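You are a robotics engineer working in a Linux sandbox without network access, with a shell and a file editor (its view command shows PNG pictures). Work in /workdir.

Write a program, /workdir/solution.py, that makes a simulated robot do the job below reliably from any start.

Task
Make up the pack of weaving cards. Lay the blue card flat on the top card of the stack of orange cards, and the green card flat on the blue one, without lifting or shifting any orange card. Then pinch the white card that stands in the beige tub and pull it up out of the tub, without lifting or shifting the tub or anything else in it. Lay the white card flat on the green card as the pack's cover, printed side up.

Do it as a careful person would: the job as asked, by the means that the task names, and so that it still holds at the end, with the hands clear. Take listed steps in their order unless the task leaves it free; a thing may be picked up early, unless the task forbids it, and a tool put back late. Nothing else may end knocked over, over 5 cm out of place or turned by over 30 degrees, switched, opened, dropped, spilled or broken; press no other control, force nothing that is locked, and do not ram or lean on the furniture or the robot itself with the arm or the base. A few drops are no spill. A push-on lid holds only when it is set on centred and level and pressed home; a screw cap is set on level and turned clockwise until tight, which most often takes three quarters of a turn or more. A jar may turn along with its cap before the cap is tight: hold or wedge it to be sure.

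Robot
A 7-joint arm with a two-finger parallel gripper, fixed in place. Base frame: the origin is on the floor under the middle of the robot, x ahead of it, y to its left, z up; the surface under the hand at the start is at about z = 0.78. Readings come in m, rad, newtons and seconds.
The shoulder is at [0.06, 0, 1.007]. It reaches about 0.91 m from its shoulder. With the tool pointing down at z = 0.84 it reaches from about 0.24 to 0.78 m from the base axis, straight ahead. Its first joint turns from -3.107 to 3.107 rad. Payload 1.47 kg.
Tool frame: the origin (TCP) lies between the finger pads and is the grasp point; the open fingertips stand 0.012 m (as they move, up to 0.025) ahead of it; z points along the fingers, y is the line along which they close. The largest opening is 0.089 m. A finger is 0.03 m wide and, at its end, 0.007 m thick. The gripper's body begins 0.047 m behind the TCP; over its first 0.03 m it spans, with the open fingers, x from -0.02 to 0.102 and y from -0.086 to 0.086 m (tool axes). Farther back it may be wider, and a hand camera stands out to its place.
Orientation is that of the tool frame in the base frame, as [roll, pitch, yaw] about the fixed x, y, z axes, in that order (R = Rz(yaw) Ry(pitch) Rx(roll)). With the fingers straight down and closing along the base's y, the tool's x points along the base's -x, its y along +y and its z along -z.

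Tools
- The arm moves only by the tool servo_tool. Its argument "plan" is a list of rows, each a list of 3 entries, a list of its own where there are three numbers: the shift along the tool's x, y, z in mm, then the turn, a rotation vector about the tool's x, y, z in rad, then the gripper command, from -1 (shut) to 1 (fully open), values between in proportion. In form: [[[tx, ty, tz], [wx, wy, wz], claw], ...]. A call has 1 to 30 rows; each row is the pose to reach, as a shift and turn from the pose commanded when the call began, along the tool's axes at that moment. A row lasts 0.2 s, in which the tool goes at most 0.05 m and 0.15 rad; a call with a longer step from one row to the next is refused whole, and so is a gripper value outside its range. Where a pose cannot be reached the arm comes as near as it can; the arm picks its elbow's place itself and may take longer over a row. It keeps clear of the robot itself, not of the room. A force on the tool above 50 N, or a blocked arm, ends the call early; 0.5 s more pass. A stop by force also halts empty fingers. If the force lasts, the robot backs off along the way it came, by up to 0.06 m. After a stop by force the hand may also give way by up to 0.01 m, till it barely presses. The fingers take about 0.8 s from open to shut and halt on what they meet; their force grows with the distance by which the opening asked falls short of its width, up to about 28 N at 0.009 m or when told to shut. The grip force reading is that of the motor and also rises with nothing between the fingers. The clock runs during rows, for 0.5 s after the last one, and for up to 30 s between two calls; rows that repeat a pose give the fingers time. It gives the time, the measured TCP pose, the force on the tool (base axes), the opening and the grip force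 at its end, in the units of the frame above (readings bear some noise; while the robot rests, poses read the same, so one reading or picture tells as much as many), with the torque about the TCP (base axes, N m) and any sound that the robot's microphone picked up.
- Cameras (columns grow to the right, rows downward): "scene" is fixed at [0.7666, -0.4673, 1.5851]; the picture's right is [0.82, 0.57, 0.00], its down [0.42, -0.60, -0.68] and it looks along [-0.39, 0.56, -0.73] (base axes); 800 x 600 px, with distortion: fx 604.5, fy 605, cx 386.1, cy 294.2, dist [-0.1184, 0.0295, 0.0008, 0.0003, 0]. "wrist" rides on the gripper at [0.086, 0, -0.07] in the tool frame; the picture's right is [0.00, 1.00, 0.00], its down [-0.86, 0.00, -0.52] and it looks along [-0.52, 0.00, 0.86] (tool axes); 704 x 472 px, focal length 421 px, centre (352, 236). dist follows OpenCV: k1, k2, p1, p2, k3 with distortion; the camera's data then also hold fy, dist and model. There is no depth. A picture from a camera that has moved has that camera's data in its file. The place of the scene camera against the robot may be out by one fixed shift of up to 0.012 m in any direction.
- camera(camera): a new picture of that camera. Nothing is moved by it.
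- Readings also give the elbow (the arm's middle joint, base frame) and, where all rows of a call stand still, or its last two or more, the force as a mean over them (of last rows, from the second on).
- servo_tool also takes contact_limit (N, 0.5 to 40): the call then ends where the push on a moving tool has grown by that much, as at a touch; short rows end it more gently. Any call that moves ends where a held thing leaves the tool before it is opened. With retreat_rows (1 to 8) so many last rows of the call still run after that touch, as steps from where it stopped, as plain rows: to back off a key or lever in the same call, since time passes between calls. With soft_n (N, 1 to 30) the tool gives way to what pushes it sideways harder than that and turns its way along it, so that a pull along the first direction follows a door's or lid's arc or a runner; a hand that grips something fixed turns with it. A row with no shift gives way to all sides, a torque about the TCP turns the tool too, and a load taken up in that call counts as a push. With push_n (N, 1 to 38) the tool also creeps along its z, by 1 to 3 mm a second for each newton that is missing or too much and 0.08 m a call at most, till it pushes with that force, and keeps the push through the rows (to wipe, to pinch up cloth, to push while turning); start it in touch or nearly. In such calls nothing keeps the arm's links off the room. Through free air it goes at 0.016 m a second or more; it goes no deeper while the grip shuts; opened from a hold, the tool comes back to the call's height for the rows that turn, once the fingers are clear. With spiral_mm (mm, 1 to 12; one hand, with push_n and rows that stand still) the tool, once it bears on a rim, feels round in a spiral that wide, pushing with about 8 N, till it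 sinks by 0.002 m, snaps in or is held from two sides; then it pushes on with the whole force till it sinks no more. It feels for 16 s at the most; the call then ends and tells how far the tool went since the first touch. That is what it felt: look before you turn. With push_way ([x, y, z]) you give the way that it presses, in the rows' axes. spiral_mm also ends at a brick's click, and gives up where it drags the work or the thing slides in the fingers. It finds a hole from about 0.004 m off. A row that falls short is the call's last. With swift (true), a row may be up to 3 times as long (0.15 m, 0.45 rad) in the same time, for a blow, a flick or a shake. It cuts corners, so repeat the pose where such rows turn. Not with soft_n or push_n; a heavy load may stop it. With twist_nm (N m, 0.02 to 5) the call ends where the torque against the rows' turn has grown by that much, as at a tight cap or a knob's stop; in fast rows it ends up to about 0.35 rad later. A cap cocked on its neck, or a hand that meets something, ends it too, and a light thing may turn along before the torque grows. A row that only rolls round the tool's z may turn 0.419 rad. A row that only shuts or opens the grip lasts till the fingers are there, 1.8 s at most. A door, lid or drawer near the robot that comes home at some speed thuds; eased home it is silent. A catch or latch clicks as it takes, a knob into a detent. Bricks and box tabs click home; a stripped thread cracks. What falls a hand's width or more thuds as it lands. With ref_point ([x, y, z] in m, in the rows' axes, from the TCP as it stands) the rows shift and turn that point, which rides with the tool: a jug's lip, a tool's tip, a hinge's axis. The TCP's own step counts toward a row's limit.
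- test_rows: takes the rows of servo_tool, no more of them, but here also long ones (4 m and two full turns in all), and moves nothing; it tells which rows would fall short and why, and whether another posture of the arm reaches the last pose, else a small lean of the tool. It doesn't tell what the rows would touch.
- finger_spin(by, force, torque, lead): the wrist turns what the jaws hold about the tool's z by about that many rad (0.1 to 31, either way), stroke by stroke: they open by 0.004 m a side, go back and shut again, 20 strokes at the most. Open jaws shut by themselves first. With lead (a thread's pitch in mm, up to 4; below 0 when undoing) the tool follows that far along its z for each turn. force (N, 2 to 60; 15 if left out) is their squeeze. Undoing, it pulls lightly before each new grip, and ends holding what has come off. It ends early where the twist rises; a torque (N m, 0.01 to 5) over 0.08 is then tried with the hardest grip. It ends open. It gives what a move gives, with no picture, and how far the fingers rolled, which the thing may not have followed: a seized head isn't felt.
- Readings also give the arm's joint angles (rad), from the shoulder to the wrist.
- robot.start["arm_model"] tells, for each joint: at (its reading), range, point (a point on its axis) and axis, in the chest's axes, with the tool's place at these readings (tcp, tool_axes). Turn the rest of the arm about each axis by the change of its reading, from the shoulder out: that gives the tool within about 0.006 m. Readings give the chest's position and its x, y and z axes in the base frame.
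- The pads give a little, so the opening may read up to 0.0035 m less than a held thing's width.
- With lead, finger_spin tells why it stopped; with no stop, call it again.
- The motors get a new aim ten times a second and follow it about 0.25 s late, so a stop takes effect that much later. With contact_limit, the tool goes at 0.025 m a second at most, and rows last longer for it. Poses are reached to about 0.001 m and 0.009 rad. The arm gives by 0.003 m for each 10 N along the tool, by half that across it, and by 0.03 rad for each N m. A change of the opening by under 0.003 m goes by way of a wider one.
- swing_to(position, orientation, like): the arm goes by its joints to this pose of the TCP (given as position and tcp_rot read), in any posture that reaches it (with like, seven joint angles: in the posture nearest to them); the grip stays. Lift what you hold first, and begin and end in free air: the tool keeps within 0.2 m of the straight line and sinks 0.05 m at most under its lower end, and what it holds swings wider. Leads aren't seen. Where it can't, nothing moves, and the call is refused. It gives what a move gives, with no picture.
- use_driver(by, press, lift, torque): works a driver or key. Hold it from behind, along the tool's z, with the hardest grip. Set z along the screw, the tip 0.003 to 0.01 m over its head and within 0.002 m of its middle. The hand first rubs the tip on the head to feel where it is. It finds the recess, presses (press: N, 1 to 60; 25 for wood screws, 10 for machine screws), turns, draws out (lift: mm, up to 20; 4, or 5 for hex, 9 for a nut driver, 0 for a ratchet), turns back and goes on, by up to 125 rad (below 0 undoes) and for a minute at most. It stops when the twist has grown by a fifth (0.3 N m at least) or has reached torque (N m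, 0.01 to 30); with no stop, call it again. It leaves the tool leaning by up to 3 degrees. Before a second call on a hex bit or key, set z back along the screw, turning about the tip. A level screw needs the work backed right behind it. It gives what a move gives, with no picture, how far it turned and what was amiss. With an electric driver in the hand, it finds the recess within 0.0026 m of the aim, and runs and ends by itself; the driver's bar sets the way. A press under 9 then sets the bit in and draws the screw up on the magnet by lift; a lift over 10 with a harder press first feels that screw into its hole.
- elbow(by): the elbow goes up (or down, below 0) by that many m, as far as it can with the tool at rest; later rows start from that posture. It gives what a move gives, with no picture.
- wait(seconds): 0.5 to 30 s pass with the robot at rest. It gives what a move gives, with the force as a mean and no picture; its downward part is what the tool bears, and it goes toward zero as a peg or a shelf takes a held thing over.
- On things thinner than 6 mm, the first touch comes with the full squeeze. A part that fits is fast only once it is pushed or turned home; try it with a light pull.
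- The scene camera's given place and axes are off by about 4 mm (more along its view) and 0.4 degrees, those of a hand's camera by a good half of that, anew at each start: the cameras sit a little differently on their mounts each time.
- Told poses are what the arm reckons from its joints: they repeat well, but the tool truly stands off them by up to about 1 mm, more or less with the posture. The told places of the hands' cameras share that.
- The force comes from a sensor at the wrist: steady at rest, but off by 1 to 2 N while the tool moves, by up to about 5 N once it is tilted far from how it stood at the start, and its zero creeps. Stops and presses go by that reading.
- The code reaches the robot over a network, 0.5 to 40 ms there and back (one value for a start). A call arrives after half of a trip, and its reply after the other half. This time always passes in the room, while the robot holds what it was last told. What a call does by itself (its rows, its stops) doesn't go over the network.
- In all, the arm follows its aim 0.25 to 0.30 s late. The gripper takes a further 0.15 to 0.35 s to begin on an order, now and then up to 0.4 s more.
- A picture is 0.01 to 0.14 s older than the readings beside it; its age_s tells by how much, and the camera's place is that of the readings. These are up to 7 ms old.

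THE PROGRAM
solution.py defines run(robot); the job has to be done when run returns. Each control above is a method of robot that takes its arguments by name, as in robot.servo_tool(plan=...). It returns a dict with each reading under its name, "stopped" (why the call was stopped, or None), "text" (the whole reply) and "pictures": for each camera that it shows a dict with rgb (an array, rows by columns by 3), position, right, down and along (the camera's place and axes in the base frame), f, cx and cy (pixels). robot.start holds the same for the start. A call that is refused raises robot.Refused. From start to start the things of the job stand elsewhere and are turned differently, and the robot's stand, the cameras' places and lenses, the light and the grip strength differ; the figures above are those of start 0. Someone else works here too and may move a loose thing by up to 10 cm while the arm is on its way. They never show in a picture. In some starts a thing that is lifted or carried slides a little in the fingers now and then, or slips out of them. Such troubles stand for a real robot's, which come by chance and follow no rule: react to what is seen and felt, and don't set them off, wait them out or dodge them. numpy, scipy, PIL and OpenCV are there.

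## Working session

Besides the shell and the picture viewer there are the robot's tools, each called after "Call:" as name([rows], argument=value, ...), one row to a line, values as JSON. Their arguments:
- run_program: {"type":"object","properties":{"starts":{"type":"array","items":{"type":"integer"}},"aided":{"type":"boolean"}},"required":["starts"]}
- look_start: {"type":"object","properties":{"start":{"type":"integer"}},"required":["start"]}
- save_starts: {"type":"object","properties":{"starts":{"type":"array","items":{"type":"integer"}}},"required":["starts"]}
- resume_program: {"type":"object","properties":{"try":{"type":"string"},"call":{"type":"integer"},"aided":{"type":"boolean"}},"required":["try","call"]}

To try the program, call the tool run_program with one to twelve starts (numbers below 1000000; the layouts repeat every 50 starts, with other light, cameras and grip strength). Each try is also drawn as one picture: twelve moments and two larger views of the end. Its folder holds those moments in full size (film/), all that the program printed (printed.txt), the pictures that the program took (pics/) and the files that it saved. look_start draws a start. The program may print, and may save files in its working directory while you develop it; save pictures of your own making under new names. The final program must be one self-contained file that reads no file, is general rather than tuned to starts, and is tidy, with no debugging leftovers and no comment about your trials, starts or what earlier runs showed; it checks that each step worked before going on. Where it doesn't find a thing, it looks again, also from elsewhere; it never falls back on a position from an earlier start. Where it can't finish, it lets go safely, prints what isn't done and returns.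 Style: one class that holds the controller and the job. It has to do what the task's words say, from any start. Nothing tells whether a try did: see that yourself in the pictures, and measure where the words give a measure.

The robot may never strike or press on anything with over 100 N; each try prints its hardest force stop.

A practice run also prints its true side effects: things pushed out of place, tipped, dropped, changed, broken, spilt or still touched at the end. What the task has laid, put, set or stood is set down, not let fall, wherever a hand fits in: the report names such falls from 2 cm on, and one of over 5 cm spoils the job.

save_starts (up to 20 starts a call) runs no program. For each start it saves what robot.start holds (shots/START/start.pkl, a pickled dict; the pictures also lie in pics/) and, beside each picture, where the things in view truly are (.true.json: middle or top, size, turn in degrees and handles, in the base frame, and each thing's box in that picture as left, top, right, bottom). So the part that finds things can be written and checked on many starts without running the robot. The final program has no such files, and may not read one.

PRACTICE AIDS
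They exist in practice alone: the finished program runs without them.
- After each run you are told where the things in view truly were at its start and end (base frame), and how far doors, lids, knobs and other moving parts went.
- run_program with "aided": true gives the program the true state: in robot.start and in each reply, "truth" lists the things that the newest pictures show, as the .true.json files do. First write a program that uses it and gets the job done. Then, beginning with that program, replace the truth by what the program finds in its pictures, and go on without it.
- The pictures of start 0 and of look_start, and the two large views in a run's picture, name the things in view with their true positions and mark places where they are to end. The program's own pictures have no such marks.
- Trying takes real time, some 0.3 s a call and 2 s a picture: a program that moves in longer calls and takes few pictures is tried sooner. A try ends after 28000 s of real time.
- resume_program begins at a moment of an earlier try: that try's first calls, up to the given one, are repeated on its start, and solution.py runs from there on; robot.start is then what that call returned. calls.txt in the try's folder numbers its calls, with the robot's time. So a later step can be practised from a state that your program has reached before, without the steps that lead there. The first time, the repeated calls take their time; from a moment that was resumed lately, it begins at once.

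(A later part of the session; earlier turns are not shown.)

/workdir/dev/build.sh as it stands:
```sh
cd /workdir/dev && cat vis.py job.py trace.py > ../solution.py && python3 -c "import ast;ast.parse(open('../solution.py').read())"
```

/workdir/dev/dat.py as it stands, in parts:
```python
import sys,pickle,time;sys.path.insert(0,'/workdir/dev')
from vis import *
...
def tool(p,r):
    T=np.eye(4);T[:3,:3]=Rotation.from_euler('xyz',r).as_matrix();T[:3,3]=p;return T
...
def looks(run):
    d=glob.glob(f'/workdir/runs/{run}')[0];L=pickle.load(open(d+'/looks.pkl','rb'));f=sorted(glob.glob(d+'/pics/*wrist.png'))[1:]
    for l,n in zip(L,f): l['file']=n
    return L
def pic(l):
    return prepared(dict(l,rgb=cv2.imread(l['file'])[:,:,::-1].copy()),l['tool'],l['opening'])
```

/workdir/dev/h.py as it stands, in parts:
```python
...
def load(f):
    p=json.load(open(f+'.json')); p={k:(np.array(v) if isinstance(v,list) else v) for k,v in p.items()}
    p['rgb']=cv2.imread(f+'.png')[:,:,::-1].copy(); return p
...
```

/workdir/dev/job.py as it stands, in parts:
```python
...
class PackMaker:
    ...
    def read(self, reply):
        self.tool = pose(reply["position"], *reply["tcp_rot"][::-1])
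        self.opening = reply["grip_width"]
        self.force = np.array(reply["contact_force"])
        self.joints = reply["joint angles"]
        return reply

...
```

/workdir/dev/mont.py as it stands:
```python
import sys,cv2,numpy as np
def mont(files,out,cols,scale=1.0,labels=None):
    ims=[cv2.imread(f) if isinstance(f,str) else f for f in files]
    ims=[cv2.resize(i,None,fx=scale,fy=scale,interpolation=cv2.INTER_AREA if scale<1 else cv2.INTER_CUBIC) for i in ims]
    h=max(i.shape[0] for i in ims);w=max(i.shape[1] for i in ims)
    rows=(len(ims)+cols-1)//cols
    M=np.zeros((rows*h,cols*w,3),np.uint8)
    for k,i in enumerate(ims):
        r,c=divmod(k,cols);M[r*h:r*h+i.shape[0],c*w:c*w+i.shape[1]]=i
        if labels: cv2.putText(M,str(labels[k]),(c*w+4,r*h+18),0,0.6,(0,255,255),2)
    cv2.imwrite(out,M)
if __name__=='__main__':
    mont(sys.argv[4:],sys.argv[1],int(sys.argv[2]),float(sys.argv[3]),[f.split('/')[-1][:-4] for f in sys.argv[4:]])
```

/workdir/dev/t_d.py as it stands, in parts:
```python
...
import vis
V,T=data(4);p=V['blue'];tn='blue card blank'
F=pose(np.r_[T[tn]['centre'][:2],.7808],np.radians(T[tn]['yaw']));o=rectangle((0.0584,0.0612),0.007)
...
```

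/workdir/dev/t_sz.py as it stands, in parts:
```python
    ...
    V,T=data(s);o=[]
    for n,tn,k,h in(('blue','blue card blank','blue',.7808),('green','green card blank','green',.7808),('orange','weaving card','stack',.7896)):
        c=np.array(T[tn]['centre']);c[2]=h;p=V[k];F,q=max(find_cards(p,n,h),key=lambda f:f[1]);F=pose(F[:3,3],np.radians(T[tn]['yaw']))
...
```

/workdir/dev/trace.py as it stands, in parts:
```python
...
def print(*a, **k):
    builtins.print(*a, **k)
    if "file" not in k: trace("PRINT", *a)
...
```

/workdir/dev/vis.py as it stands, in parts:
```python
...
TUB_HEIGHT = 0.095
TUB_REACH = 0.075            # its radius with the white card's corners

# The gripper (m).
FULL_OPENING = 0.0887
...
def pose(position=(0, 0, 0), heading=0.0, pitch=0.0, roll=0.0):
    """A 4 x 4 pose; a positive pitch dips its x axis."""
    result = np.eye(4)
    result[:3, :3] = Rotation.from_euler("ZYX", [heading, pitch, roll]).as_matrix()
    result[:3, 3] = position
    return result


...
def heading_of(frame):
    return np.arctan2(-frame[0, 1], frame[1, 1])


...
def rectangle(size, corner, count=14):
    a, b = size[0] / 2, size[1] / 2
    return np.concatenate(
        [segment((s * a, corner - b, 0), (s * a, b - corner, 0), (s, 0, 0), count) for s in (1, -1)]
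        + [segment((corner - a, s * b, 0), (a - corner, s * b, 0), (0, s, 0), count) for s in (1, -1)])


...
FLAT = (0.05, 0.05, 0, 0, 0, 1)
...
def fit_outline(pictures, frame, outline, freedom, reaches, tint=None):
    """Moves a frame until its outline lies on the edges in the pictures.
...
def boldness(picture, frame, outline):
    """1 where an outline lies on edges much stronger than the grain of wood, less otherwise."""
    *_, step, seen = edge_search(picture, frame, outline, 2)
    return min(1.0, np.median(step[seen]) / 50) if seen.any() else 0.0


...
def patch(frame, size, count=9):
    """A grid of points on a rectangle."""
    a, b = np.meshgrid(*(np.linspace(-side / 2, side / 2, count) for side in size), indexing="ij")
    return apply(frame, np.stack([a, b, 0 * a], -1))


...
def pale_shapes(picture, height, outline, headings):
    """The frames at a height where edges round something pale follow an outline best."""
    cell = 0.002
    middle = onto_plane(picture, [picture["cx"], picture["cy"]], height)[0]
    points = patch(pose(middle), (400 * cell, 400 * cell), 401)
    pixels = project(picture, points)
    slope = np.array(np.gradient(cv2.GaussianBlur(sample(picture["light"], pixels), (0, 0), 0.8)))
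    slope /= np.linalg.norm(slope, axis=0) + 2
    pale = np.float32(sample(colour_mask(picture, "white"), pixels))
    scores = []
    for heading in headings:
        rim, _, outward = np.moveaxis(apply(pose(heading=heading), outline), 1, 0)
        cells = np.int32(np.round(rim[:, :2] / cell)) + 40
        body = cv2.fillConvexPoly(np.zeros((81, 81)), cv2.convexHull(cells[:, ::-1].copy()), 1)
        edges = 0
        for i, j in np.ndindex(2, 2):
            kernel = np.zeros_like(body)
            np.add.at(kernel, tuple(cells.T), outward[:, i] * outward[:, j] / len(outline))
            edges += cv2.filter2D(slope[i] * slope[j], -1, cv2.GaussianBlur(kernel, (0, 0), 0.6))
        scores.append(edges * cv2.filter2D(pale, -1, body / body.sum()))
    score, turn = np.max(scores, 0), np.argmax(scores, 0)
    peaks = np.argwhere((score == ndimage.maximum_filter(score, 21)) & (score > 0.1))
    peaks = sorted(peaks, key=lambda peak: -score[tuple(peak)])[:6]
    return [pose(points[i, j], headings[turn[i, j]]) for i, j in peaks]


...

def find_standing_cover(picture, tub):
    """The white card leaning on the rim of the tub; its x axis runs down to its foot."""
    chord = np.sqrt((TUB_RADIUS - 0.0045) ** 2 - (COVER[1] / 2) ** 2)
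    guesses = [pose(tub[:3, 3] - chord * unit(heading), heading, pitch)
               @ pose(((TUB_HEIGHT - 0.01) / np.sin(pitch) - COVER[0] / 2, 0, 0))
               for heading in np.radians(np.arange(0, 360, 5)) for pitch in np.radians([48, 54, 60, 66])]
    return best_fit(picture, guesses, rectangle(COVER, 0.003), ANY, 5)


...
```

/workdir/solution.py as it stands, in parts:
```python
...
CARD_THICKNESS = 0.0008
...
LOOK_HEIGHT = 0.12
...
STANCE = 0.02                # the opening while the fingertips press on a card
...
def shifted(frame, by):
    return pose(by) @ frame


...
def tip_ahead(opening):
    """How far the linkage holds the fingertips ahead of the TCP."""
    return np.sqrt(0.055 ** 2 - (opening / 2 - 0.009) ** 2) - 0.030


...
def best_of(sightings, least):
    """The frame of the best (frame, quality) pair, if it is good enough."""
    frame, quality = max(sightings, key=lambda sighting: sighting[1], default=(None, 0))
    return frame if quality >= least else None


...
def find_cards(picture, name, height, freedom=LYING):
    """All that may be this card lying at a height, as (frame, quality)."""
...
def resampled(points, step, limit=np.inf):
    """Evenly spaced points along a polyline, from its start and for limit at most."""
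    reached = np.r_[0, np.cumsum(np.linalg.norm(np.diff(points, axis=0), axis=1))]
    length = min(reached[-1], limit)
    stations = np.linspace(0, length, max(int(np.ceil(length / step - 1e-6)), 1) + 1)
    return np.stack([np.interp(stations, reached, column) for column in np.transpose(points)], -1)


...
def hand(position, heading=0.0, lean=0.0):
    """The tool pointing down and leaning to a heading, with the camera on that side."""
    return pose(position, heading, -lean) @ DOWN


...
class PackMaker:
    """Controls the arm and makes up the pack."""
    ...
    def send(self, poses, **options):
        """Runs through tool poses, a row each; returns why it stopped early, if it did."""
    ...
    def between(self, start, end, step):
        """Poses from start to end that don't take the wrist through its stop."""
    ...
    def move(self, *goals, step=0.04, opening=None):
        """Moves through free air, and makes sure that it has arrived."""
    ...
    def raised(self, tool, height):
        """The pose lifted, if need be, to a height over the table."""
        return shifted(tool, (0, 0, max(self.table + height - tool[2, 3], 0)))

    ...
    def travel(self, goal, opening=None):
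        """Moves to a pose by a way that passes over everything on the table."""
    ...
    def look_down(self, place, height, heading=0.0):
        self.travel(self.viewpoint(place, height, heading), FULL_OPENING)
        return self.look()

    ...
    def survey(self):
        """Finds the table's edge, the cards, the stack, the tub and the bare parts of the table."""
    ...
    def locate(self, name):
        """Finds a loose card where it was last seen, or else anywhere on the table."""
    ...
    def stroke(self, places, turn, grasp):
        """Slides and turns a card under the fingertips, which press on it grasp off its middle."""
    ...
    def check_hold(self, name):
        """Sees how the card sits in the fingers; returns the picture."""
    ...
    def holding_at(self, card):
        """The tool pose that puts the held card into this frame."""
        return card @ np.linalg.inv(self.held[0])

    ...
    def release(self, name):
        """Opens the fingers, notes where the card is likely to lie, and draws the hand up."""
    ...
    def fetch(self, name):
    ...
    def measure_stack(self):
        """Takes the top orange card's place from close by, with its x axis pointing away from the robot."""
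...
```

```bash
cd /workdir; cat > dev/t_ov.py <<'E'
import json,glob,numpy as np,cv2
import sys;sys.path.insert(0,'/workdir/dev')
from vis import *
rel=np.array([[0.695, 0.406], [0.577, 0.41], [0.571, 0.234], [0.689, 0.23]])-[0.749,0.271]
rows=[]
for s in range(40):
    T={}
    for f in glob.glob(f'/workdir/shots/{s}/pics/*.true.json'):
        d=json.load(open(f))
        for t in d['things']: T.setdefault(t['name'],t)
    st=np.array(T['weaving card']['centre'][:2])
    ch=np.float32(rel+st)*1000
    for n in ('blue card blank','green card blank'):
        if n not in T: print(s,n,'?');continue
        t=T[n];P=patch(pose(t['centre'],np.radians(t['yaw'])),(0.058,0.061),21).reshape(-1,3)[:,:2]*1000
        dd=np.array([cv2.pointPolygonTest(ch,tuple(map(float,p)),True) for p in P])
        rows.append((dd.max(),s,n[:5],np.round(np.array(t['centre'][:2])-st,3),(dd>0).mean(),t['centre'][2]))
for r in sorted(rows,key=lambda r:-r[0])[:14]: print(r)
R=np.array([r[3] for r in rows]);print(R.min(0),R.max(0))
for n in('blue ','green'):
    R=np.array([r[3] for r in rows if r[2]==n]);print(n,R.min(0),R.max(0),np.sort(R[:,0])[-8:])
E
python3 dev/t_ov.py
```

```text
(np.float64(14.29978759548888), 34, 'green', array([-0.202,  0.061]), np.float64(0.07029478458049887), 0.781)
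(np.float64(4.660605963578164), 0, 'blue ', array([-0.207,  0.082]), np.float64(0.015873015873015872), 0.781)
(np.float64(-1.0043364736254434), 11, 'blue ', array([-0.218,  0.015]), np.float64(0.0), 0.78)
(np.float64(-2.143176230908225), 17, 'blue ', array([-0.222, -0.036]), np.float64(0.0), 0.78)
(np.float64(-2.988492385723685), 12, 'blue ', array([-0.209,  0.068]), np.float64(0.0), 0.78)
(np.float64(-5.507081849611645), 18, 'green', array([-0.215, -0.065]), np.float64(0.0), 0.78)
(np.float64(-7.16167419535705), 25, 'blue ', array([-0.219,  0.056]), np.float64(0.0), 0.78)
(np.float64(-24.02927341530188), 0, 'green', array([-0.203, -0.089]), np.float64(0.0), 0.78)
(np.float64(-27.917411675016062), 27, 'blue ', array([-0.236, -0.073]), np.float64(0.0), 0.78)
(np.float64(-28.794511192490877), 21, 'green', array([-0.244, -0.061]), np.float64(0.0), 0.78)
(np.float64(-29.201307621190743), 26, 'green', array([-0.24 ,  0.042]), np.float64(0.0), 0.78)
(np.float64(-29.878806495736875), 29, 'blue ', array([-0.232, -0.061]), np.float64(0.0), 0.78)
(np.float64(-35.25675362895934), 13, 'blue ', array([-0.25 ,  0.121]), np.float64(0.0), 0.78)
(np.float64(-35.43276693439716), 16, 'green', array([-0.248,  0.14 ]), np.float64(0.0), 0.78)
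[-0.454 -0.284] [-0.202  0.297]
blue  [-0.448 -0.151] [-0.207  0.297] [-0.239 -0.236 -0.232 -0.222 -0.219 -0.218 -0.209 -0.207]
green [-0.454 -0.284] [-0.202  0.14 ] [-0.254 -0.248 -0.244 -0.24  -0.233 -0.215 -0.203 -0.202]
```

```bash
cd /workdir; cat > dev/t_ch.py <<'E'
import json,glob,numpy as np
for s in range(40):
    T={}
    for f in glob.glob(f'/workdir/shots/{s}/pics/*.true.json'):
        d=json.load(open(f))
        for t in d['things']: T.setdefault(t['name'],t)
    if 'threading chart' in T:
        c=np.array(T['threading chart']['corners']);st=np.array(T['weaving card']['centre'])
        print(s,np.round(np.linalg.norm(c-np.roll(c,1,0),axis=1),3),np.round(c.mean(0)-st,3), T['threading chart']['top_z'])
print(T.get('threading chart'))
E
python3 dev/t_ch.py | tail -8; cat dev/t_q.py; ls runs | wc -l; ls runs | cut -c1-3 | uniq -c | tr '\n' ' '
```

```text
24 [0.176 0.118 0.176 0.118] [-0.116  0.049 -0.009] 0.78
26 [0.176 0.118 0.176 0.118] [-0.116  0.049 -0.009] 0.78
29 [0.176 0.118 0.176 0.118] [-0.116  0.049 -0.009] 0.78
30 [0.176 0.118 0.176 0.118] [-0.116  0.049 -0.009] 0.78
32 [0.176 0.118 0.175 0.118] [-0.116  0.049 -0.009] 0.78
37 [0.176 0.118 0.176 0.118] [-0.116  0.049 -0.009] 0.78
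39 [0.176 0.118 0.176 0.118] [-0.116  0.049 -0.009] 0.78
{'name': 'threading chart', 'centre': [0.583, 0.32, 0.78], 'corners': [[0.645, 0.406, 0.78], [0.527, 0.41, 0.78], [0.521, 0.234, 0.78], [0.639, 0.23, 0.78]], 'top_z': 0.78, 'own_corners': [[0.527, 0.41, 0.78], [0.521, 0.234, 0.78], [0.639, 0.23, 0.78], [0.645, 0.406, 0.78]], 'lies_open': 1.0, 'box': [242, 297, 433, 388]}
from dat import *
L=looks(sys.argv[1]);name=sys.argv[2]
for i in map(int,sys.argv[3:]):
    l=L[i];p=pic(l)
    print(i,l['file'][-13:],'FLAT',[(f[:3,3]*1000,round(q,2)) for f,q in find_cards(p,name,l['table']+0.0008)],'LEVEL',[(f[:3,3]*1000,round(q,2)) for f,q in find_cards(p,name,l['table']+0.0008,LEVEL)])
78
      1 003       1 004       1 005       1 006       1 007       1 008       1 009       1 010       6 012       1 013       1 014       8 015       2 016       6 017      10 018       3 019       1 020       8 021       6 022       1 023       6 024       3 025       1 026       7 027 
```

```bash
cd /workdir/dev; cp job.py job_027.py; cp vis.py vis_027.py; python3 - <<'E'
s=open('vis.py').read()
s=s.replace('''TUB_REACH = 0.075            # its radius with the white card's corners
''','''TUB_REACH = 0.075            # its radius with the white card's corners
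CHART = (0.118, 0.176)       # the sheet of paper that lies before the stack
''')
s=s.replace('''    cell = 0.002
    middle = onto_plane''','''    cell = 0.002
    half = int(np.linalg.norm(outline[:, 0], axis=1).max() / cell) + 4
    middle = onto_plane''')
s=s.replace('''np.round(rim[:, :2] / cell)) + 40''','''np.round(rim[:, :2] / cell)) + half''')
s=s.replace('''np.zeros((81, 81))''','''np.zeros((2 * half + 1,) * 2)''')
s=s.replace('''def find_standing_cover(''','''def find_charts(picture, height):
    """Pale sheets of the chart's size, as (frame, quality)."""
    rim = rectangle(CHART, 0.003, 40)
    guesses = pale_shapes(picture, height, rim, np.radians(np.arange(-90, 90, 3)))
    fits = [fit_outline([picture], guess, rim, FLAT, (6, 3, 2)) for guess in guesses[:3]]
    return [(frame, quality * boldness(picture, frame, rim)) for frame, quality in fits]


def find_standing_cover(''')
open('vis.py','w').write(s)
E
cat > t_chart.py <<'E'
from dat import *
import os
from multiprocessing import Pool
def job(d):
    L=looks(d);out=[];t=time.time()
    pk=[l for l in L if l['pack'] is not None][-1]['pack']
    for i in range(4):
        r=find_charts(pic(L[i]),0.7802)
        out.append(sorted([(round(float(q),2),np.round(((f-pk)[:2,3]-[-0.116,0.049])*1000).tolist(),round(float(np.degrees(heading_of(f))),1)) for f,q in r if q>0.25],reverse=True)[:2])
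    return d,out,round(time.time()-t,1)
D=[os.path.basename(d) for d in sorted(glob.glob('/workdir/runs/02[1467]*')) if os.path.exists(d+'/looks.pkl')]
with Pool(4) as P:
    for r in P.imap(job,D): print(*r)
E
nproc; python3 t_chart.py
```

```text
2
021_start14 [[], [(1.0, [1.0, 1.0], -2.1)], [(1.0, [-0.0, 0.0], -2.1), (0.34, [-37.0, 2.0], -2.0)], [(1.0, [0.0, 1.0], -2.0), (0.48, [30.0, 29.0], -91.8)]] 16.2
021_start20 [[], [], [(0.57, [-450.0, 32.0], -90.0)], [(1.0, [0.0, 1.0], -2.0), (0.29, [153.0, -206.0], -1.3)]] 13.0
021_start21 [[(0.78, [62.0, -589.0], 0.5)], [(1.0, [0.0, 2.0], -2.0), (0.65, [28.0, -29.0], -91.9)], [(1.0, [1.0, 1.0], -2.0)], [(1.0, [1.0, 1.0], -1.9)]] 15.0
021_start22 [[], [], [(0.65, [-450.0, -18.0], -90.2)], [(1.0, [1.0, -0.0], -2.1), (0.69, [3.0, 40.0], -2.2)]] 15.1
021_start23 [[], [(0.99, [3.0, 3.0], -2.1), (0.77, [6.0, 66.0], -2.4)], [(1.0, [2.0, 3.0], -2.2), (0.34, [-35.0, 5.0], -2.0)], [(1.0, [2.0, 2.0], -2.1)]] 14.7
021_start24 [[], [(1.0, [1.0, 2.0], -2.1), (0.63, [31.0, 31.0], -92.0)], [(1.0, [2.0, 2.0], -2.0), (0.62, [8.0, 110.0], -5.0)], [(1.0, [1.0, 1.0], -2.0), (0.28, [256.0, -40.0], 0.4)]] 15.7
021_start25 [[], [(0.99, [0.0, 2.0], -2.2), (0.7, [2.0, 53.0], -2.0)], [(1.0, [1.0, 1.0], -2.2), (0.28, [-40.0, 2.0], -2.2)], [(1.0, [0.0, 1.0], -2.1), (0.29, [-28.0, 31.0], 87.9)]] 14.9
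021_start9 [[], [(0.72, [3.0, 2.0], -1.8), (0.34, [-112.0, -524.0], -63.2)], [(0.79, [2.0, 0.0], -2.0), (0.35, [-35.0, 2.0], -2.1)], [(0.83, [2.0, 1.0], -2.1), (0.67, [-25.0, 32.0], 88.1)]] 14.6
024_start13 [[(0.8, [61.0, -594.0], 0.2), (0.31, [2.0, -594.0], 0.1)], [(1.0, [1.0, 0.0], -2.0), (0.66, [2.0, 51.0], -2.0)], [(1.0, [1.0, -0.0], -2.0), (0.66, [7.0, 108.0], -4.9)], [(1.0, [-0.0, -0.0], -2.0), (0.61, [1.0, 40.0], -2.0)]] 14.7
024_start26 [[], [(0.98, [0.0, 1.0], -2.1)], [(1.0, [0.0, 1.0], -2.0), (0.64, [7.0, 109.0], -5.0)], [(1.0, [0.0, 1.0], -2.0), (0.29, [256.0, -113.0], 0.7)]] 14.2
024_start27 [[(0.34, [-420.0, -459.0], -0.2)], [(0.35, [-35.0, 3.0], -2.0)], [(0.59, [-449.0, -17.0], -90.1), (0.47, [-420.0, -47.0], -0.2)], [(1.0, [1.0, 1.0], -2.1), (0.33, [154.0, -207.0], -1.5)]] 14.5
024_start28 [[], [(1.0, [1.0, 1.0], -2.0), (0.78, [3.0, 64.0], -2.0)], [(1.0, [1.0, 1.0], -2.0), (0.46, [-36.0, 2.0], -1.9)], [(1.0, [2.0, 0.0], -2.0), (0.7, [4.0, 52.0], -2.1)]] 14.3
024_start29 [[(0.63, [-159.0, -417.0], 14.9)], [(1.0, [1.0, 0.0], -2.0), (0.34, [-183.0, -527.0], -49.5)], [(1.0, [1.0, 1.0], -2.0), (0.41, [-38.0, 3.0], -2.1)], [(1.0, [1.0, 1.0], -2.1), (0.66, [3.0, 52.0], -2.0)]] 12.8
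024_start30 [[], [(0.75, [1.0, 2.0], -2.2), (0.71, [2.0, 53.0], -1.9)], [(1.0, [-1.0, 3.0], -2.2), (0.36, [-36.0, 4.0], -1.6)], [(1.0, [-1.0, 2.0], -2.1), (0.42, [177.0, -239.0], -91.4)]] 14.1
026_start31 [[(0.29, [-421.0, -402.0], 0.2)], [(1.0, [-0.0, 0.0], -2.0), (0.28, [-37.0, 2.0], -2.0)], [(0.52, [-450.0, 32.0], -89.8), (0.5, [-450.0, -146.0], -90.0)], [(1.0, [0.0, 1.0], -2.0), (0.34, [153.0, -205.0], -1.1)]] 10.8
027_start32 [[], [(1.0, [-0.0, 2.0], -2.0), (0.59, [2.0, 62.0], -2.1)], [(1.0, [-0.0, 1.0], -2.1), (0.43, [-36.0, 2.0], -2.4)], [(1.0, [-0.0, 1.0], -2.0), (0.71, [1.0, 52.0], -1.9)]] 12.7
027_start33 [[], [(0.71, [2.0, 1.0], -2.1), (0.62, [4.0, 53.0], -1.7)], [(1.0, [1.0, 1.0], -2.2), (0.33, [-35.0, 2.0], -1.3)], [(1.0, [1.0, 1.0], -2.1), (0.44, [9.0, 111.0], -5.8)]] 12.5
027_start34 [[], [(0.96, [1.0, -0.0], -2.0)], [(0.97, [2.0, -1.0], -1.9), (0.65, [3.0, 39.0], -1.8)], [(0.96, [1.0, -0.0], -2.0), (0.46, [253.0, -41.0], 1.0)]] 10.6
027_start35 [[(0.27, [-304.0, -140.0], -12.7)], [(0.37, [-37.0, 3.0], -2.1)], [(0.71, [-451.0, -18.0], -89.8), (0.64, [-421.0, -47.0], 0.2)], [(1.0, [-0.0, 1.0], -2.1), (0.52, [158.0, -205.0], -1.4)]] 13.7
027_start36 [[(0.81, [62.0, -592.0], 0.1)], [(1.0, [1.0, 1.0], -2.0), (0.69, [29.0, -29.0], -91.9)], [(1.0, [1.0, 0.0], -2.1), (0.27, [-27.0, 31.0], 87.8)], [(1.0, [0.0, 0.0], -2.0), (0.28, [220.0, -242.0], 88.2)]] 13.7
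027_start37 [[], [(0.78, [3.0, 1.0], -1.7), (0.56, [5.0, 53.0], -1.4)], [(0.72, [2.0, -0.0], -2.0)], [(1.0, [2.0, 1.0], -2.1), (0.29, [-25.0, 31.0], 87.9)]] 8.8
027_start39 [[], [(0.75, [0.0, 5.0], -2.1), (0.68, [2.0, 55.0], -2.1)], [(1.0, [2.0, 3.0], -1.8), (0.65, [3.0, 43.0], -1.9)], [(0.89, [-1.0, 4.0], -2.0), (0.4, [251.0, -38.0], 1.8)]] 7.6
```

```bash
cd /workdir/dev; cat > exp5.py <<'E'

def run(robot):
    m = PackMaker(robot); m.survey(); m.table = 0.7797; m.touched = True
    def chart():
        p = m.look_down(m.pack[:3, 3] + (-0.15, 0.05, 0), 0.36)
        c = best_of(find_charts(p, m.table), 0.5)
        g = best_of(find_cards(p, "green", m.table + 0.001), 0.5)
        print("chart", c[:2, 3], "%.1f" % np.degrees(heading_of(c)), "card", g[:2, 3], "%.1f" % np.degrees(heading_of(g)))
        m.loose["green"] = g
        return c
    home = chart()
    global PRESS_FORCE
    PRESS_FORCE = FORCE
    for k in range(2):
        m.locate("green")
        mid = m.loose["green"][:2, 3]; away = -home[:2, 0]
        m.stroke(resampled([mid, mid + 0.025 * away], 0.004), 0.0, OFF * away)
        chart()
FORCE, OFF = 4.0, 0.03
E
sh build.sh; cat exp5.py >> ../solution.py
```

```text
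(no output)
```

Call:
run_program(starts=[34])

```text
start 34: the program ran to its end; ended at 55 s after 39 calls; force stops 0; side effects: stock card doesn't lie flat; picture: runs/028_start34/film.png
truly, at the start (base frame, m): blue card blank middle [0.366, 0.399, 0.78], turned 125.0 degrees; weaving card middle [0.699, 0.321, 0.789], turned -83.0 degrees; green card blank middle [0.497, 0.382, 0.781], turned 36.0 degrees; pasteboard stock card middle [0.349, 0.094, 0.845], turned 146.0 degrees; waste tub middle [0.327, 0.109, 0.828], turned 55.0 degrees; brass bead bangle middle [0.327, 0.109, 0.787], turned 55.0 degrees; bead box lid middle [0.621, 0.173, 0.805], turned to -0.0 degrees (shut 0.0, open 170.0); red bead box middle [0.621, 0.17, 0.792], turned -91.0 degrees; black bead bag middle [0.73, 0.115, 0.786], turned -90.0 degrees; measuring jug middle [0.76, -0.078, 0.852], turned 180.0 degrees; gold bugle bead bag middle [0.73, 0.166, 0.783], turned -90.0 degrees
truly, at the end (base frame, m): blue card blank middle [0.363, 0.399, 0.78], turned 125.0 degrees; weaving card middle [0.699, 0.321, 0.789], turned -83.0 degrees; green card blank middle [0.455, 0.383, 0.78], turned 37.0 degrees; pasteboard stock card middle [0.349, 0.094, 0.845], turned 146.0 degrees; waste tub middle [0.327, 0.109, 0.828], turned 55.0 degrees; threading chart middle [0.58, 0.371, 0.78], its own corners [[0.524, 0.46, 0.78], [0.518, 0.285, 0.78], [0.636, 0.281, 0.78], [0.642, 0.456, 0.78]], 100% lying open; lace bobbin bag middle [0.629, 0.517, 0.789], turned -90.0 degrees; weaving card middle [0.699, 0.321, 0.789], turned -83.0 degrees; weaving card middle [0.699, 0.322, 0.788], turned -83.0 degrees; drop spindle middle [0.72, 0.529, 0.796], turned -13.0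 degrees; weaving card middle [0.701, 0.32, 0.784], turned -83.0 degrees; weaving card middle [0.702, 0.32, 0.783], turned -80.0 degrees; weaving card middle [0.703, 0.319, 0.781], turned -77.0 degrees; bead box lid middle [0.621, 0.173, 0.805], turned to -0.0 degrees (shut 0.0, open 170.0); weaving card middle [0.703, 0.319, 0.78], turned -73.0 degrees; red bead box middle [0.621, 0.17, 0.792], turned -91.0 degrees
truly, parts that move: bead box lid turns from 0 (shut) to 170 (open) degrees: -0 at the start, -0 to -0 on the way, -0 at the end; bead scale tare button slides from 0 (shut) to 2 (open) mm: -0 at the start, -0 to -0 on the way, -0 at the end
chart [0.584 0.37 ] -2.0 card [0.498 0.382] 36.5
chart [0.581 0.37 ] -1.9 card [0.477 0.383] 37.8
chart [0.581 0.37 ] -1.9 card [0.456 0.383] 37.6
```

```bash
cd /workdir/dev; cat > exp6.py <<'E'

def run(robot):
    m = PackMaker(robot); m.survey(); m.measure_stack()
    def chart():
        p = m.look_down(m.pack[:3, 3] + (-0.15, 0.05, 0), 0.36)
        c = best_of(find_charts(p, m.table), 0.5)
        g = best_of(find_cards(p, "blue", m.table + 0.001), 0.3)
        if g is None or c is None: print("lost", c is None, g is None); return None
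        print("chart", c[:2, 3], "%.1f" % np.degrees(heading_of(c)), "card", g[:2, 3], "%.1f" % np.degrees(heading_of(g)), "rel", (g - c)[:2, 3])
        m.loose["blue"] = g
        return c
    m.fetch("blue"); m.check_hold("blue")
    off = {0: (-0.175, 0.0), 1: (-0.125, 0.02), 2: (-0.16, 0.0)}[round(m.pack[1, 3] * 20 - 0.42) % 3]
    print(off)
    m.move(m.holding_at(pose((*(m.pack[:2, 3] + off), m.table + 0.04), 0.2, 0.1)), step=0.03)
    m.release("blue"); m.move(m.raised(m.tool, 0.15))
    home = chart()
    global PRESS_FORCE
    PRESS_FORCE = FORCE
    for k in range(4):
        mid = m.loose["blue"][:2, 3]; away = -home[:2, 0]
        m.travel(hand((*mid, m.table + LOOK_HEIGHT)), STANCE)
        m.stroke(resampled([mid, mid + 0.025 * away], 0.004), 0.0, OFF * away)
        if chart() is None: break
FORCE, OFF = 3.0, 0.028
E
sh build.sh; cat exp6.py >> ../solution.py
```

```text
(no output)
```

Call:
run_program(starts=[12,3,30])

```text
start 12: the program ran to its end; ended at 165 s after 106 calls; force stops 0; side effects: chart was pushed out of place; blank blue is still touched; stock card doesn't lie flat; picture: runs/029_start12/film.png
truly, at the start (base frame, m): blue card blank middle [0.54, 0.389, 0.78], turned -7.0 degrees; weaving card middle [0.749, 0.321, 0.789], turned -83.0 degrees; green card blank middle [0.351, 0.347, 0.78], turned -127.0 degrees; pasteboard stock card middle [0.399, 0.093, 0.845], turned -28.0 degrees; waste tub middle [0.422, 0.08, 0.828], turned -118.0 degrees; brass bead bangle middle [0.422, 0.08, 0.787], turned -118.0 degrees; bead box lid middle [0.671, 0.173, 0.805], turned to -0.0 degrees (shut 0.0, open 170.0); red bead box middle [0.671, 0.17, 0.792], turned -91.0 degrees; threading chart middle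 [0.633, 0.37, 0.78], its own corners [[0.577, 0.46, 0.78], [0.571, 0.284, 0.78], [0.689, 0.28, 0.78], [0.695, 0.456, 0.78]], 100% lying open; weaving card middle [0.749, 0.322, 0.788], turned -83.0 degrees; weaving card middle [0.75, 0.321, 0.787], turned -84.0 degrees; weaving card middle [0.75, 0.321, 0.786], turned -83.0 degrees; weaving card middle [0.75, 0.32, 0.785], turned -84.0 degrees; weaving card middle [0.752, 0.32, 0.783], turned -80.0 degrees; weaving card middle [0.753, 0.319, 0.781], turned -77.0 degrees; weaving card middle [0.753, 0.319, 0.78], turned -73.0 degrees
truly, at the end (base frame, m): blue card blank middle [0.59, 0.362, 1.046], turned 3.0 degrees; weaving card middle [0.749, 0.321, 0.789], turned -83.0 degrees; green card blank middle [0.351, 0.347, 0.78], turned -127.0 degrees; pasteboard stock card middle [0.399, 0.093, 0.845], turned -28.0 degrees; waste tub middle [0.422, 0.08, 0.828], turned -118.0 degrees; threading chart middle [0.653, 0.36, 0.998], its own corners [[0.616, 0.453, 0.963], [0.6, 0.323, 1.051], [0.688, 0.267, 1.034], [0.682, 0.378, 0.899]], 45% lying open; lace bobbin bag middle [0.679, 0.517, 0.789], turned -90.0 degrees; weaving card middle [0.749, 0.322, 0.788], turned -83.0 degrees; drop spindle middle [0.77, 0.529, 0.796], turned -13.0 degrees; bead box lid middle [0.671, 0.173, 0.805], turned to -0.0 degrees (shut 0.0, open 170.0); weaving card middle [0.753, 0.319, 0.78], turned -73.0 degrees; red bead box middle [0.671, 0.17, 0.792], turned -91.0 degrees; old shell piece bag middle [0.786, 0.423, 0.786], turned -90.0 degrees; clear seed bead bag middle [0.782, 0.232, 0.783], turned -90.0 degrees; old card packet middle [0.794, 0.516, 0.782], turned -90.0 degrees; green bead bag middle [0.855, 0.329, 0.786],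 turned -90.0 degrees
truly, parts that move: bead box lid turns from 0 (shut) to 170 (open) degrees: -0 at the start, -0 to -0 on the way, -0 at the end; bead scale tare button slides from 0 (shut) to 2 (open) mm: -0 at the start, -0 to -0 on the way, -0 at the end
(-0.175, 0.0)
chart [0.633 0.37 ] -2.0 card [0.568 0.319] 11.3 rel [-0.065 -0.051]
chart [0.624 0.369] -3.0 card [0.548 0.32 ] 11.1 rel [-0.076 -0.049]
chart [0.614 0.367] -4.9 card [0.532 0.322] 11.9 rel [-0.082 -0.045]
lost True True

start 3: the program ran to its end; ended at 176 s after 115 calls; force stops 0; side effects: chart was pushed out of place; stock card doesn't lie flat; picture: runs/029_start3/film.png
truly, at the start (base frame, m): blue card blank middle [0.436, 0.4, 0.78], turned -55.0 degrees; weaving card middle [0.699, 0.221, 0.789], turned -83.0 degrees; green card blank middle [0.405, 0.244, 0.78], turned -114.0 degrees; pasteboard stock card middle [0.426, 0.037, 0.845], turned 62.0 degrees; waste tub middle [0.439, 0.061, 0.828], turned -28.0 degrees; brass bead bangle middle [0.439, 0.061, 0.787], turned -28.0 degrees; bead box lid middle [0.621, 0.073, 0.805], turned to -0.0 degrees (shut 0.0, open 170.0); red bead box middle [0.621, 0.07, 0.792], turned -91.0 degrees; threading chart middle [0.583, 0.27, 0.78], its own corners [[0.527, 0.36, 0.78], [0.521, 0.184, 0.78], [0.639, 0.18, 0.78], [0.645, 0.356, 0.78]], 100% lying open
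truly, at the end (base frame, m): blue card blank middle [0.466, 0.243, 0.781], turned -78.0 degrees; weaving card middle [0.699, 0.221, 0.789], turned -83.0 degrees; green card blank middle [0.385, 0.239, 0.78], turned -100.0 degrees; pasteboard stock card middle [0.426, 0.037, 0.845], turned 62.0 degrees; waste tub middle [0.439, 0.061, 0.828], turned -28.0 degrees; threading chart middle [0.48, 0.274, 0.78], its own corners [[0.423, 0.364, 0.78], [0.418, 0.188, 0.78], [0.536, 0.184, 0.78], [0.541, 0.36, 0.78]], 100% lying open; lace bobbin bag middle [0.629, 0.417, 0.789], turned -90.0 degrees; weaving card middle [0.699, 0.221, 0.789], turned -83.0 degrees; weaving card middle [0.699, 0.222, 0.788], turned -83.0 degrees; weaving card middle [0.7, 0.22, 0.785], turned -84.0 degrees; drop spindle middle [0.72, 0.429, 0.796], turned -13.0 degrees; weaving card middle [0.701, 0.22, 0.784], turned -83.0 degrees; weaving card middle [0.702, 0.22, 0.783], turned -80.0 degrees; weaving card middle [0.703, 0.219, 0.781], turned -77.0 degrees; bead box lid middle [0.621, 0.073, 0.805], turned to -0.0 degrees (shut 0.0, open 170.0); weaving card middle [0.703, 0.219, 0.78], turned -73.0 degrees
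truly, parts that move: bead box lid turns from 0 (shut) to 170 (open) degrees: -0 at the start, -0 to -0 on the way, -0 at the end; bead scale tare button slides from 0 (shut) to 2 (open) mm: -0 at the start, -0 to -0 on the way, -0 at the end
(-0.125, 0.02)
chart [0.583 0.271] -2.1 card [0.569 0.239] 101.2 rel [-0.014 -0.032]
chart [0.558 0.272] -2.2 card [0.544 0.24 ] 101.4 rel [-0.014 -0.031]
chart [0.532 0.273] -1.7 card [0.518 0.241] 101.9 rel [-0.014 -0.031]
chart [0.505 0.274] -1.7 card [0.492 0.243] 102.1 rel [-0.013 -0.031]
chart [0.479 0.275] -1.6 card [0.466 0.244] 102.7 rel [-0.014 -0.031]

start 30: the program ran to its end; ended at 126 s after 85 calls; force stops 0; side effects: stock card doesn't lie flat; picture: runs/029_start30/film.png
truly, at the start (base frame, m): blue card blank middle [0.482, 0.446, 0.78], turned 10.0 degrees; weaving card middle [0.749, 0.271, 0.789], turned -83.0 degrees; green card blank middle [0.441, 0.213, 0.78], turned 177.0 degrees; pasteboard stock card middle [0.375, -0.102, 0.845], turned 4.0 degrees; waste tub middle [0.402, -0.1, 0.828], turned -86.0 degrees; threading chart middle [0.633, 0.32, 0.78], its own corners [[0.577, 0.41, 0.78], [0.571, 0.234, 0.78], [0.689, 0.23, 0.78], [0.695, 0.406, 0.78]], 100% lying open
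truly, at the end (base frame, m): blue card blank middle [0.561, 0.271, 0.781], turned 12.0 degrees; weaving card middle [0.749, 0.271, 0.789], turned -83.0 degrees; green card blank middle [0.441, 0.213, 0.78], turned 177.0 degrees; pasteboard stock card middle [0.375, -0.102, 0.845], turned 4.0 degrees; waste tub middle [0.402, -0.1, 0.828], turned -86.0 degrees; threading chart middle [0.618, 0.322, 0.78], its own corners [[0.56, 0.411, 0.78], [0.557, 0.235, 0.782], [0.675, 0.233, 0.78], [0.678, 0.409, 0.78]], 100% lying open; lace bobbin bag middle [0.679, 0.467, 0.789], turned -90.0 degrees; weaving card middle [0.749, 0.271, 0.789], turned -83.0 degrees; weaving card middle [0.749, 0.272, 0.788], turned -83.0 degrees; weaving card middle [0.75, 0.271, 0.787], turned -84.0 degrees; weaving card middle [0.75, 0.271, 0.786], turned -83.0 degrees; drop spindle middle [0.77, 0.479, 0.796], turned -13.0 degrees; weaving card middle [0.75, 0.27, 0.785], turned -84.0 degrees; weaving card middle [0.751, 0.27, 0.784], turned -83.0 degrees; weaving card middle [0.752, 0.27, 0.783], turned -80.0 degrees; weaving card middle [0.753, 0.269, 0.781], turned -77.0 degrees
truly, parts that move: bead box lid turns from 0 (shut) to 170 (open) degrees: -0 at the start, -0 to -0 on the way, -0 at the end
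(-0.16, 0.0)
chart [0.632 0.322] -2.1 card [0.582 0.272] 11.6 rel [-0.05 -0.05]
lost False True
```

```bash
cd /workdir/dev; python3 - <<'E'
import cv2,glob,numpy as np
ims=[]
for r,n in (('029_start12',4),('029_start30',2)):
    for f in sorted(glob.glob(f'/workdir/runs/{r}/pics/*wrist.png'))[-n:]:
        im=cv2.resize(cv2.imread(f),(493,330));cv2.putText(im,r+' '+f[-13:-10],(5,20),0,0.6,(0,255,255),2);ims.append(im)
cv2.imwrite('a.png',np.vstack([np.hstack(ims[i:i+3]) for i in range(0,6,3)]))
E
tail -32 ../runs/029_start12/joints.txt | cut -c1-32,100-170 | awk '{print}' ; echo; tail -12 ../runs/029_start30/joints.txt | sed 's/\[[^]]*\]//2; s/\[[^]]*\]//2'
```

```text
107.6 [0.5617, 0.3676, 1.0373] [2831] [0.6, 0.4, -0.2] 0.0748 0.1
108.9 [0.5614, 0.3689, 1.0391] [2831] [0.6, 0.5, -0.2] 0.0888 0.1
112.2 [0.5684, 0.3196, 0.9701] [.2451] [0.0, 0.1, 0.1] 0.0888 0.0
113.8 [0.5687, 0.3186, 0.8986] [233] [0.3, 0.2, -0.2] 0.0205 0.0
115.1 [0.5401, 0.3198, 0.8245] [2282] [0.0, 0.2, 0.0] 0.0205 0.0
116.4 [0.5407, 0.3193, 0.8081] [2] [0.2, 0.2, -0.1] 0.0205 0.1
118.6 [0.5409, 0.3197, 0.805] [02208] [-0.4, -0.4, 3.2] 0.0205 0.0
120.5 [0.5169, 0.3207, 0.8051] [2329] [1.5, 0.1, 3.4] 0.0205 0.2
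122.1 [0.5155, 0.3212, 0.812] [0235] [0.1, 0.1, -0.1] 0.0205 0.1
123.2 [0.515, 0.3202, 0.8986] [0] [0.0, 0.0, -0.2] 0.0205 0.1
125.3 [0.5612, 0.369, 1.0382] [02832] [0.4, 0.8, -0.1] 0.0205 0.1
126.6 [0.5606, 0.3681, 1.0388] [2832] [0.2, 0.7, -0.1] 0.0888 0.1
130.0 [0.5474, 0.3211, 0.9695] [.255] [0.2, 0.4, -0.2] 0.0888 0.1
131.5 [0.5495, 0.3197, 0.8984] [3] [0.2, 0.3, -0.1] 0.0205 0.0
132.8 [0.5202, 0.3217, 0.8247] [2369] [0.2, 0.4, -0.3] 0.0205 0.0
134.2 [0.5194, 0.321, 0.8081] [02321] [0.3, 0.5, -0.1] 0.0205 0.0
136.3 [0.5198, 0.3213, 0.8054] [.2309] [-0.5, -0.3, 3.5] 0.0205 0.0
138.2 [0.4959, 0.3223, 0.8053] [1.241] [1.8, 0.2, 3.6] 0.0205 0.2
139.8 [0.4942, 0.3217, 0.8123] [2441] [0.4, 0.1, -0.1] 0.0205 0.1
140.9 [0.4944, 0.3217, 0.8982] [67] [0.2, 0.3, -0.6] 0.0205 0.0
143.9 [0.5599, 0.3691, 1.0376] [283] [0.6, 0.8, -0.2] 0.0205 0.0
145.2 [0.5617, 0.3685, 1.0393] [.282] [0.7, 0.5, -0.1] 0.0888 0.0
148.7 [0.5314, 0.322, 0.9693] [0618] [0.2, 0.0, 0.1] 0.0888 0.0
150.2 [0.5327, 0.3216, 0.8986] [25] [0.6, 0.1, -0.2] 0.0197 0.0
152.3 [0.5047, 0.3228, 0.8252] [38] [0.3, 0.3, -0.1] 0.0197 0.1
153.9 [0.5045, 0.3221, 0.8084] [.2381] [0.3, 0.2, -0.1] 0.0197 0.2
156.0 [0.5044, 0.3226, 0.8054] [62] [-0.7, -0.5, 3.4] 0.0197 0.0
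158.0 [0.4791, 0.3229, 0.8048] [.2471] [2.0, -0.4, 2.7] 0.0205 2.1
159.5 [0.4794, 0.3224, 0.8113] [1.2488] [0.4, 0.2, -0.1] 0.02 0.8
160.7 [0.4781, 0.3224, 0.8992] [.2729] [0.1, -0.1, 0.0] 0.02 1.2
163.6 [0.561, 0.3687, 1.0376] [02819] [0.7, 0.7, -0.4] 0.02 1.1
164.9 [0.5606, 0.3686, 1.0385] [283] [0.7, 0.8, -0.2] 0.0575 0.1

107.0 [0.5625, 0.3225, 1.0352]   [0.1, 0.2, -0.2] 0.0748 0.1
108.2 [0.5607, 0.3234, 1.0365]   [-0.2, 0.1, 0.0] 0.0887 0.0
111.5 [0.5818, 0.2714, 0.9699]   [-0.3, 0.1, 0.1] 0.0887 0.1
113.0 [0.5827, 0.2715, 0.8994]   [-0.2, 0.1, 0.1] 0.0201 0.0
114.1 [0.554, 0.273, 0.8254]   [-0.1, 0.1, 0.1] 0.0201 0.1
115.5 [0.5541, 0.2721, 0.8097]   [-0.1, 0.0, 0.1] 0.0201 0.0
117.6 [0.5549, 0.2722, 0.806]   [-1.1, -0.5, 3.7] 0.0201 0.1
119.6 [0.5292, 0.2731, 0.8059]   [0.8, 0.2, 2.4] 0.0201 0.0
121.1 [0.5297, 0.2732, 0.8129]   [-0.2, 0.1, -0.1] 0.0201 0.0
122.3 [0.5285, 0.273, 0.8999]   [-0.3, -0.2, 0.0] 0.0201 0.0
124.2 [0.5623, 0.3231, 1.0356]   [-0.3, 0.3, -0.4] 0.0201 0.1
125.5 [0.5614, 0.322, 1.036]   [-0.2, 0.0, -0.2] 0.0887 0.0
```

View /workdir/dev/a.png

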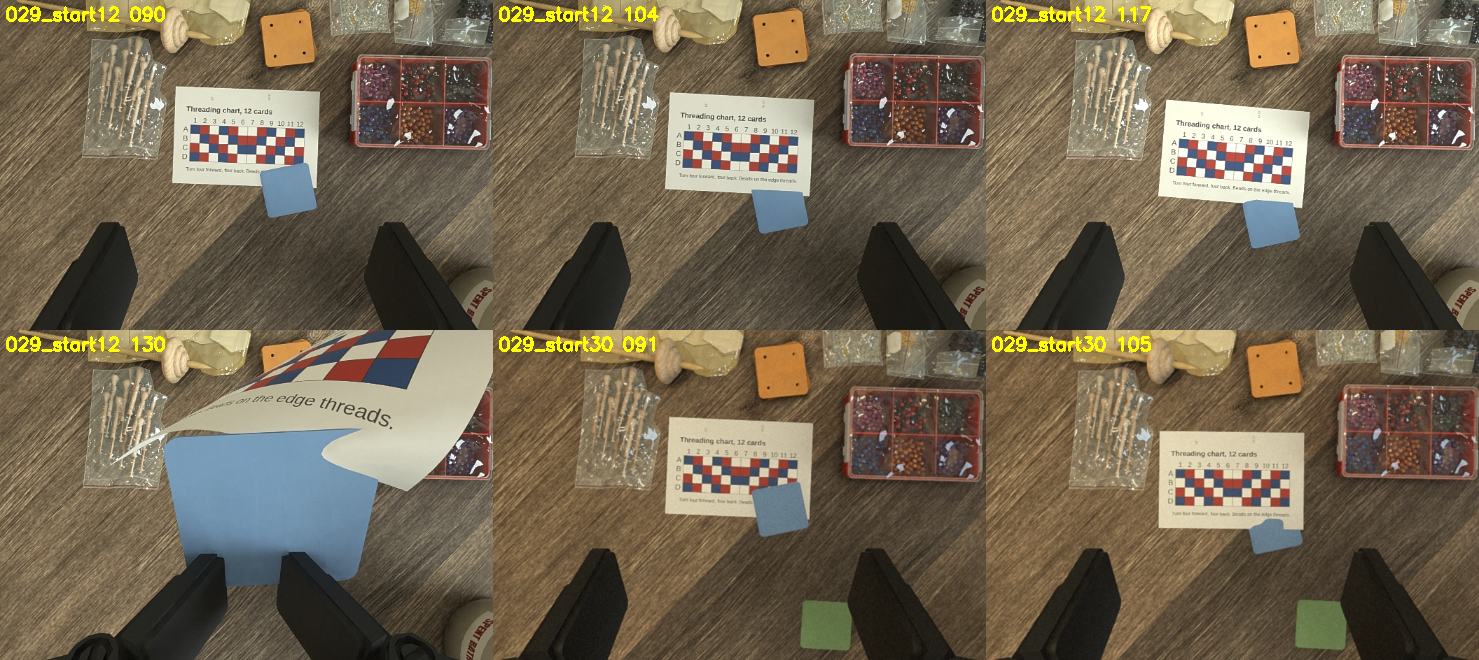

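```bash
cd /workdir/dev; cat > exp6.py <<'E'

def light(m, places, grasp, force):
    level = m.table + CARD_THICKNESS + tip_ahead(STANCE)
    hover = hand((*(places[0] + grasp), level + 0.005), 0.0)
    m.move(m.raised(hover, LOOK_HEIGHT), shifted(hover, (0, 0, 0.01)), opening=STANCE); m.move(hover)
    f0 = m.force.copy()
    r = m.send(m.between(m.tool, shifted(hover, (0, 0, -0.009)), 0.0003), contact_limit=0.8)
    print(" touch", r is not None, "%.1f" % ((m.tool[2, 3] - level) * 1000), m.force - f0)
    start = m.tool
    m.send([start] * 3 + [shifted(start, (*(p - places[0]), 0)) for p in places[1:]], push_n=force)
    print(" end", "%.1f" % ((m.tool[2, 3] - level) * 1000), m.force - f0)
    m.send(m.between(m.tool, shifted(m.tool, (0, 0, 0.008)), 0.002))
    m.move(m.raised(m.tool, LOOK_HEIGHT))

def run(robot):
    m = PackMaker(robot); m.survey(); m.measure_stack()
    def chart():
        p = m.look_down(m.pack[:3, 3] + (-0.15, 0.05, 0), 0.36)
        c = best_of(find_charts(p, m.table), 0.5)
        g = best_of(find_cards(p, "blue", m.table + 0.001), 0.3)
        if g is None or c is None: print("lost", c is None, g is None); return None
        print("chart", c[:2, 3], "%.1f" % np.degrees(heading_of(c)), "card", g[:2, 3], "%.1f" % np.degrees(heading_of(g)), "rel", (g - c)[:2, 3])
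        m.loose["blue"] = g
        return c
    m.fetch("blue"); m.check_hold("blue")
    off, OFF = {0: ((-0.175, 0.0), 0.025), 1: ((-0.125, 0.02), 0.005), 2: ((-0.16, 0.0), 0.018)}[round(m.pack[1, 3] * 20 - 0.42) % 3]
    print(off)
    m.move(m.holding_at(pose((*(m.pack[:2, 3] + off), m.table + 0.04), 0.2, 0.1)), step=0.03)
    m.release("blue"); m.move(m.raised(m.tool, 0.15))
    home = chart()
    for k in range(3):
        mid = m.loose["blue"][:2, 3]; away = -home[:2, 0]
        m.travel(hand((*mid, m.table + LOOK_HEIGHT)), STANCE)
        light(m, resampled([mid, mid + 0.025 * away], 0.003), OFF * away, 1.2)
        if chart() is None: break
E
sh build.sh; cat exp6.py >> ../solution.py
```

```text
(no output)
```

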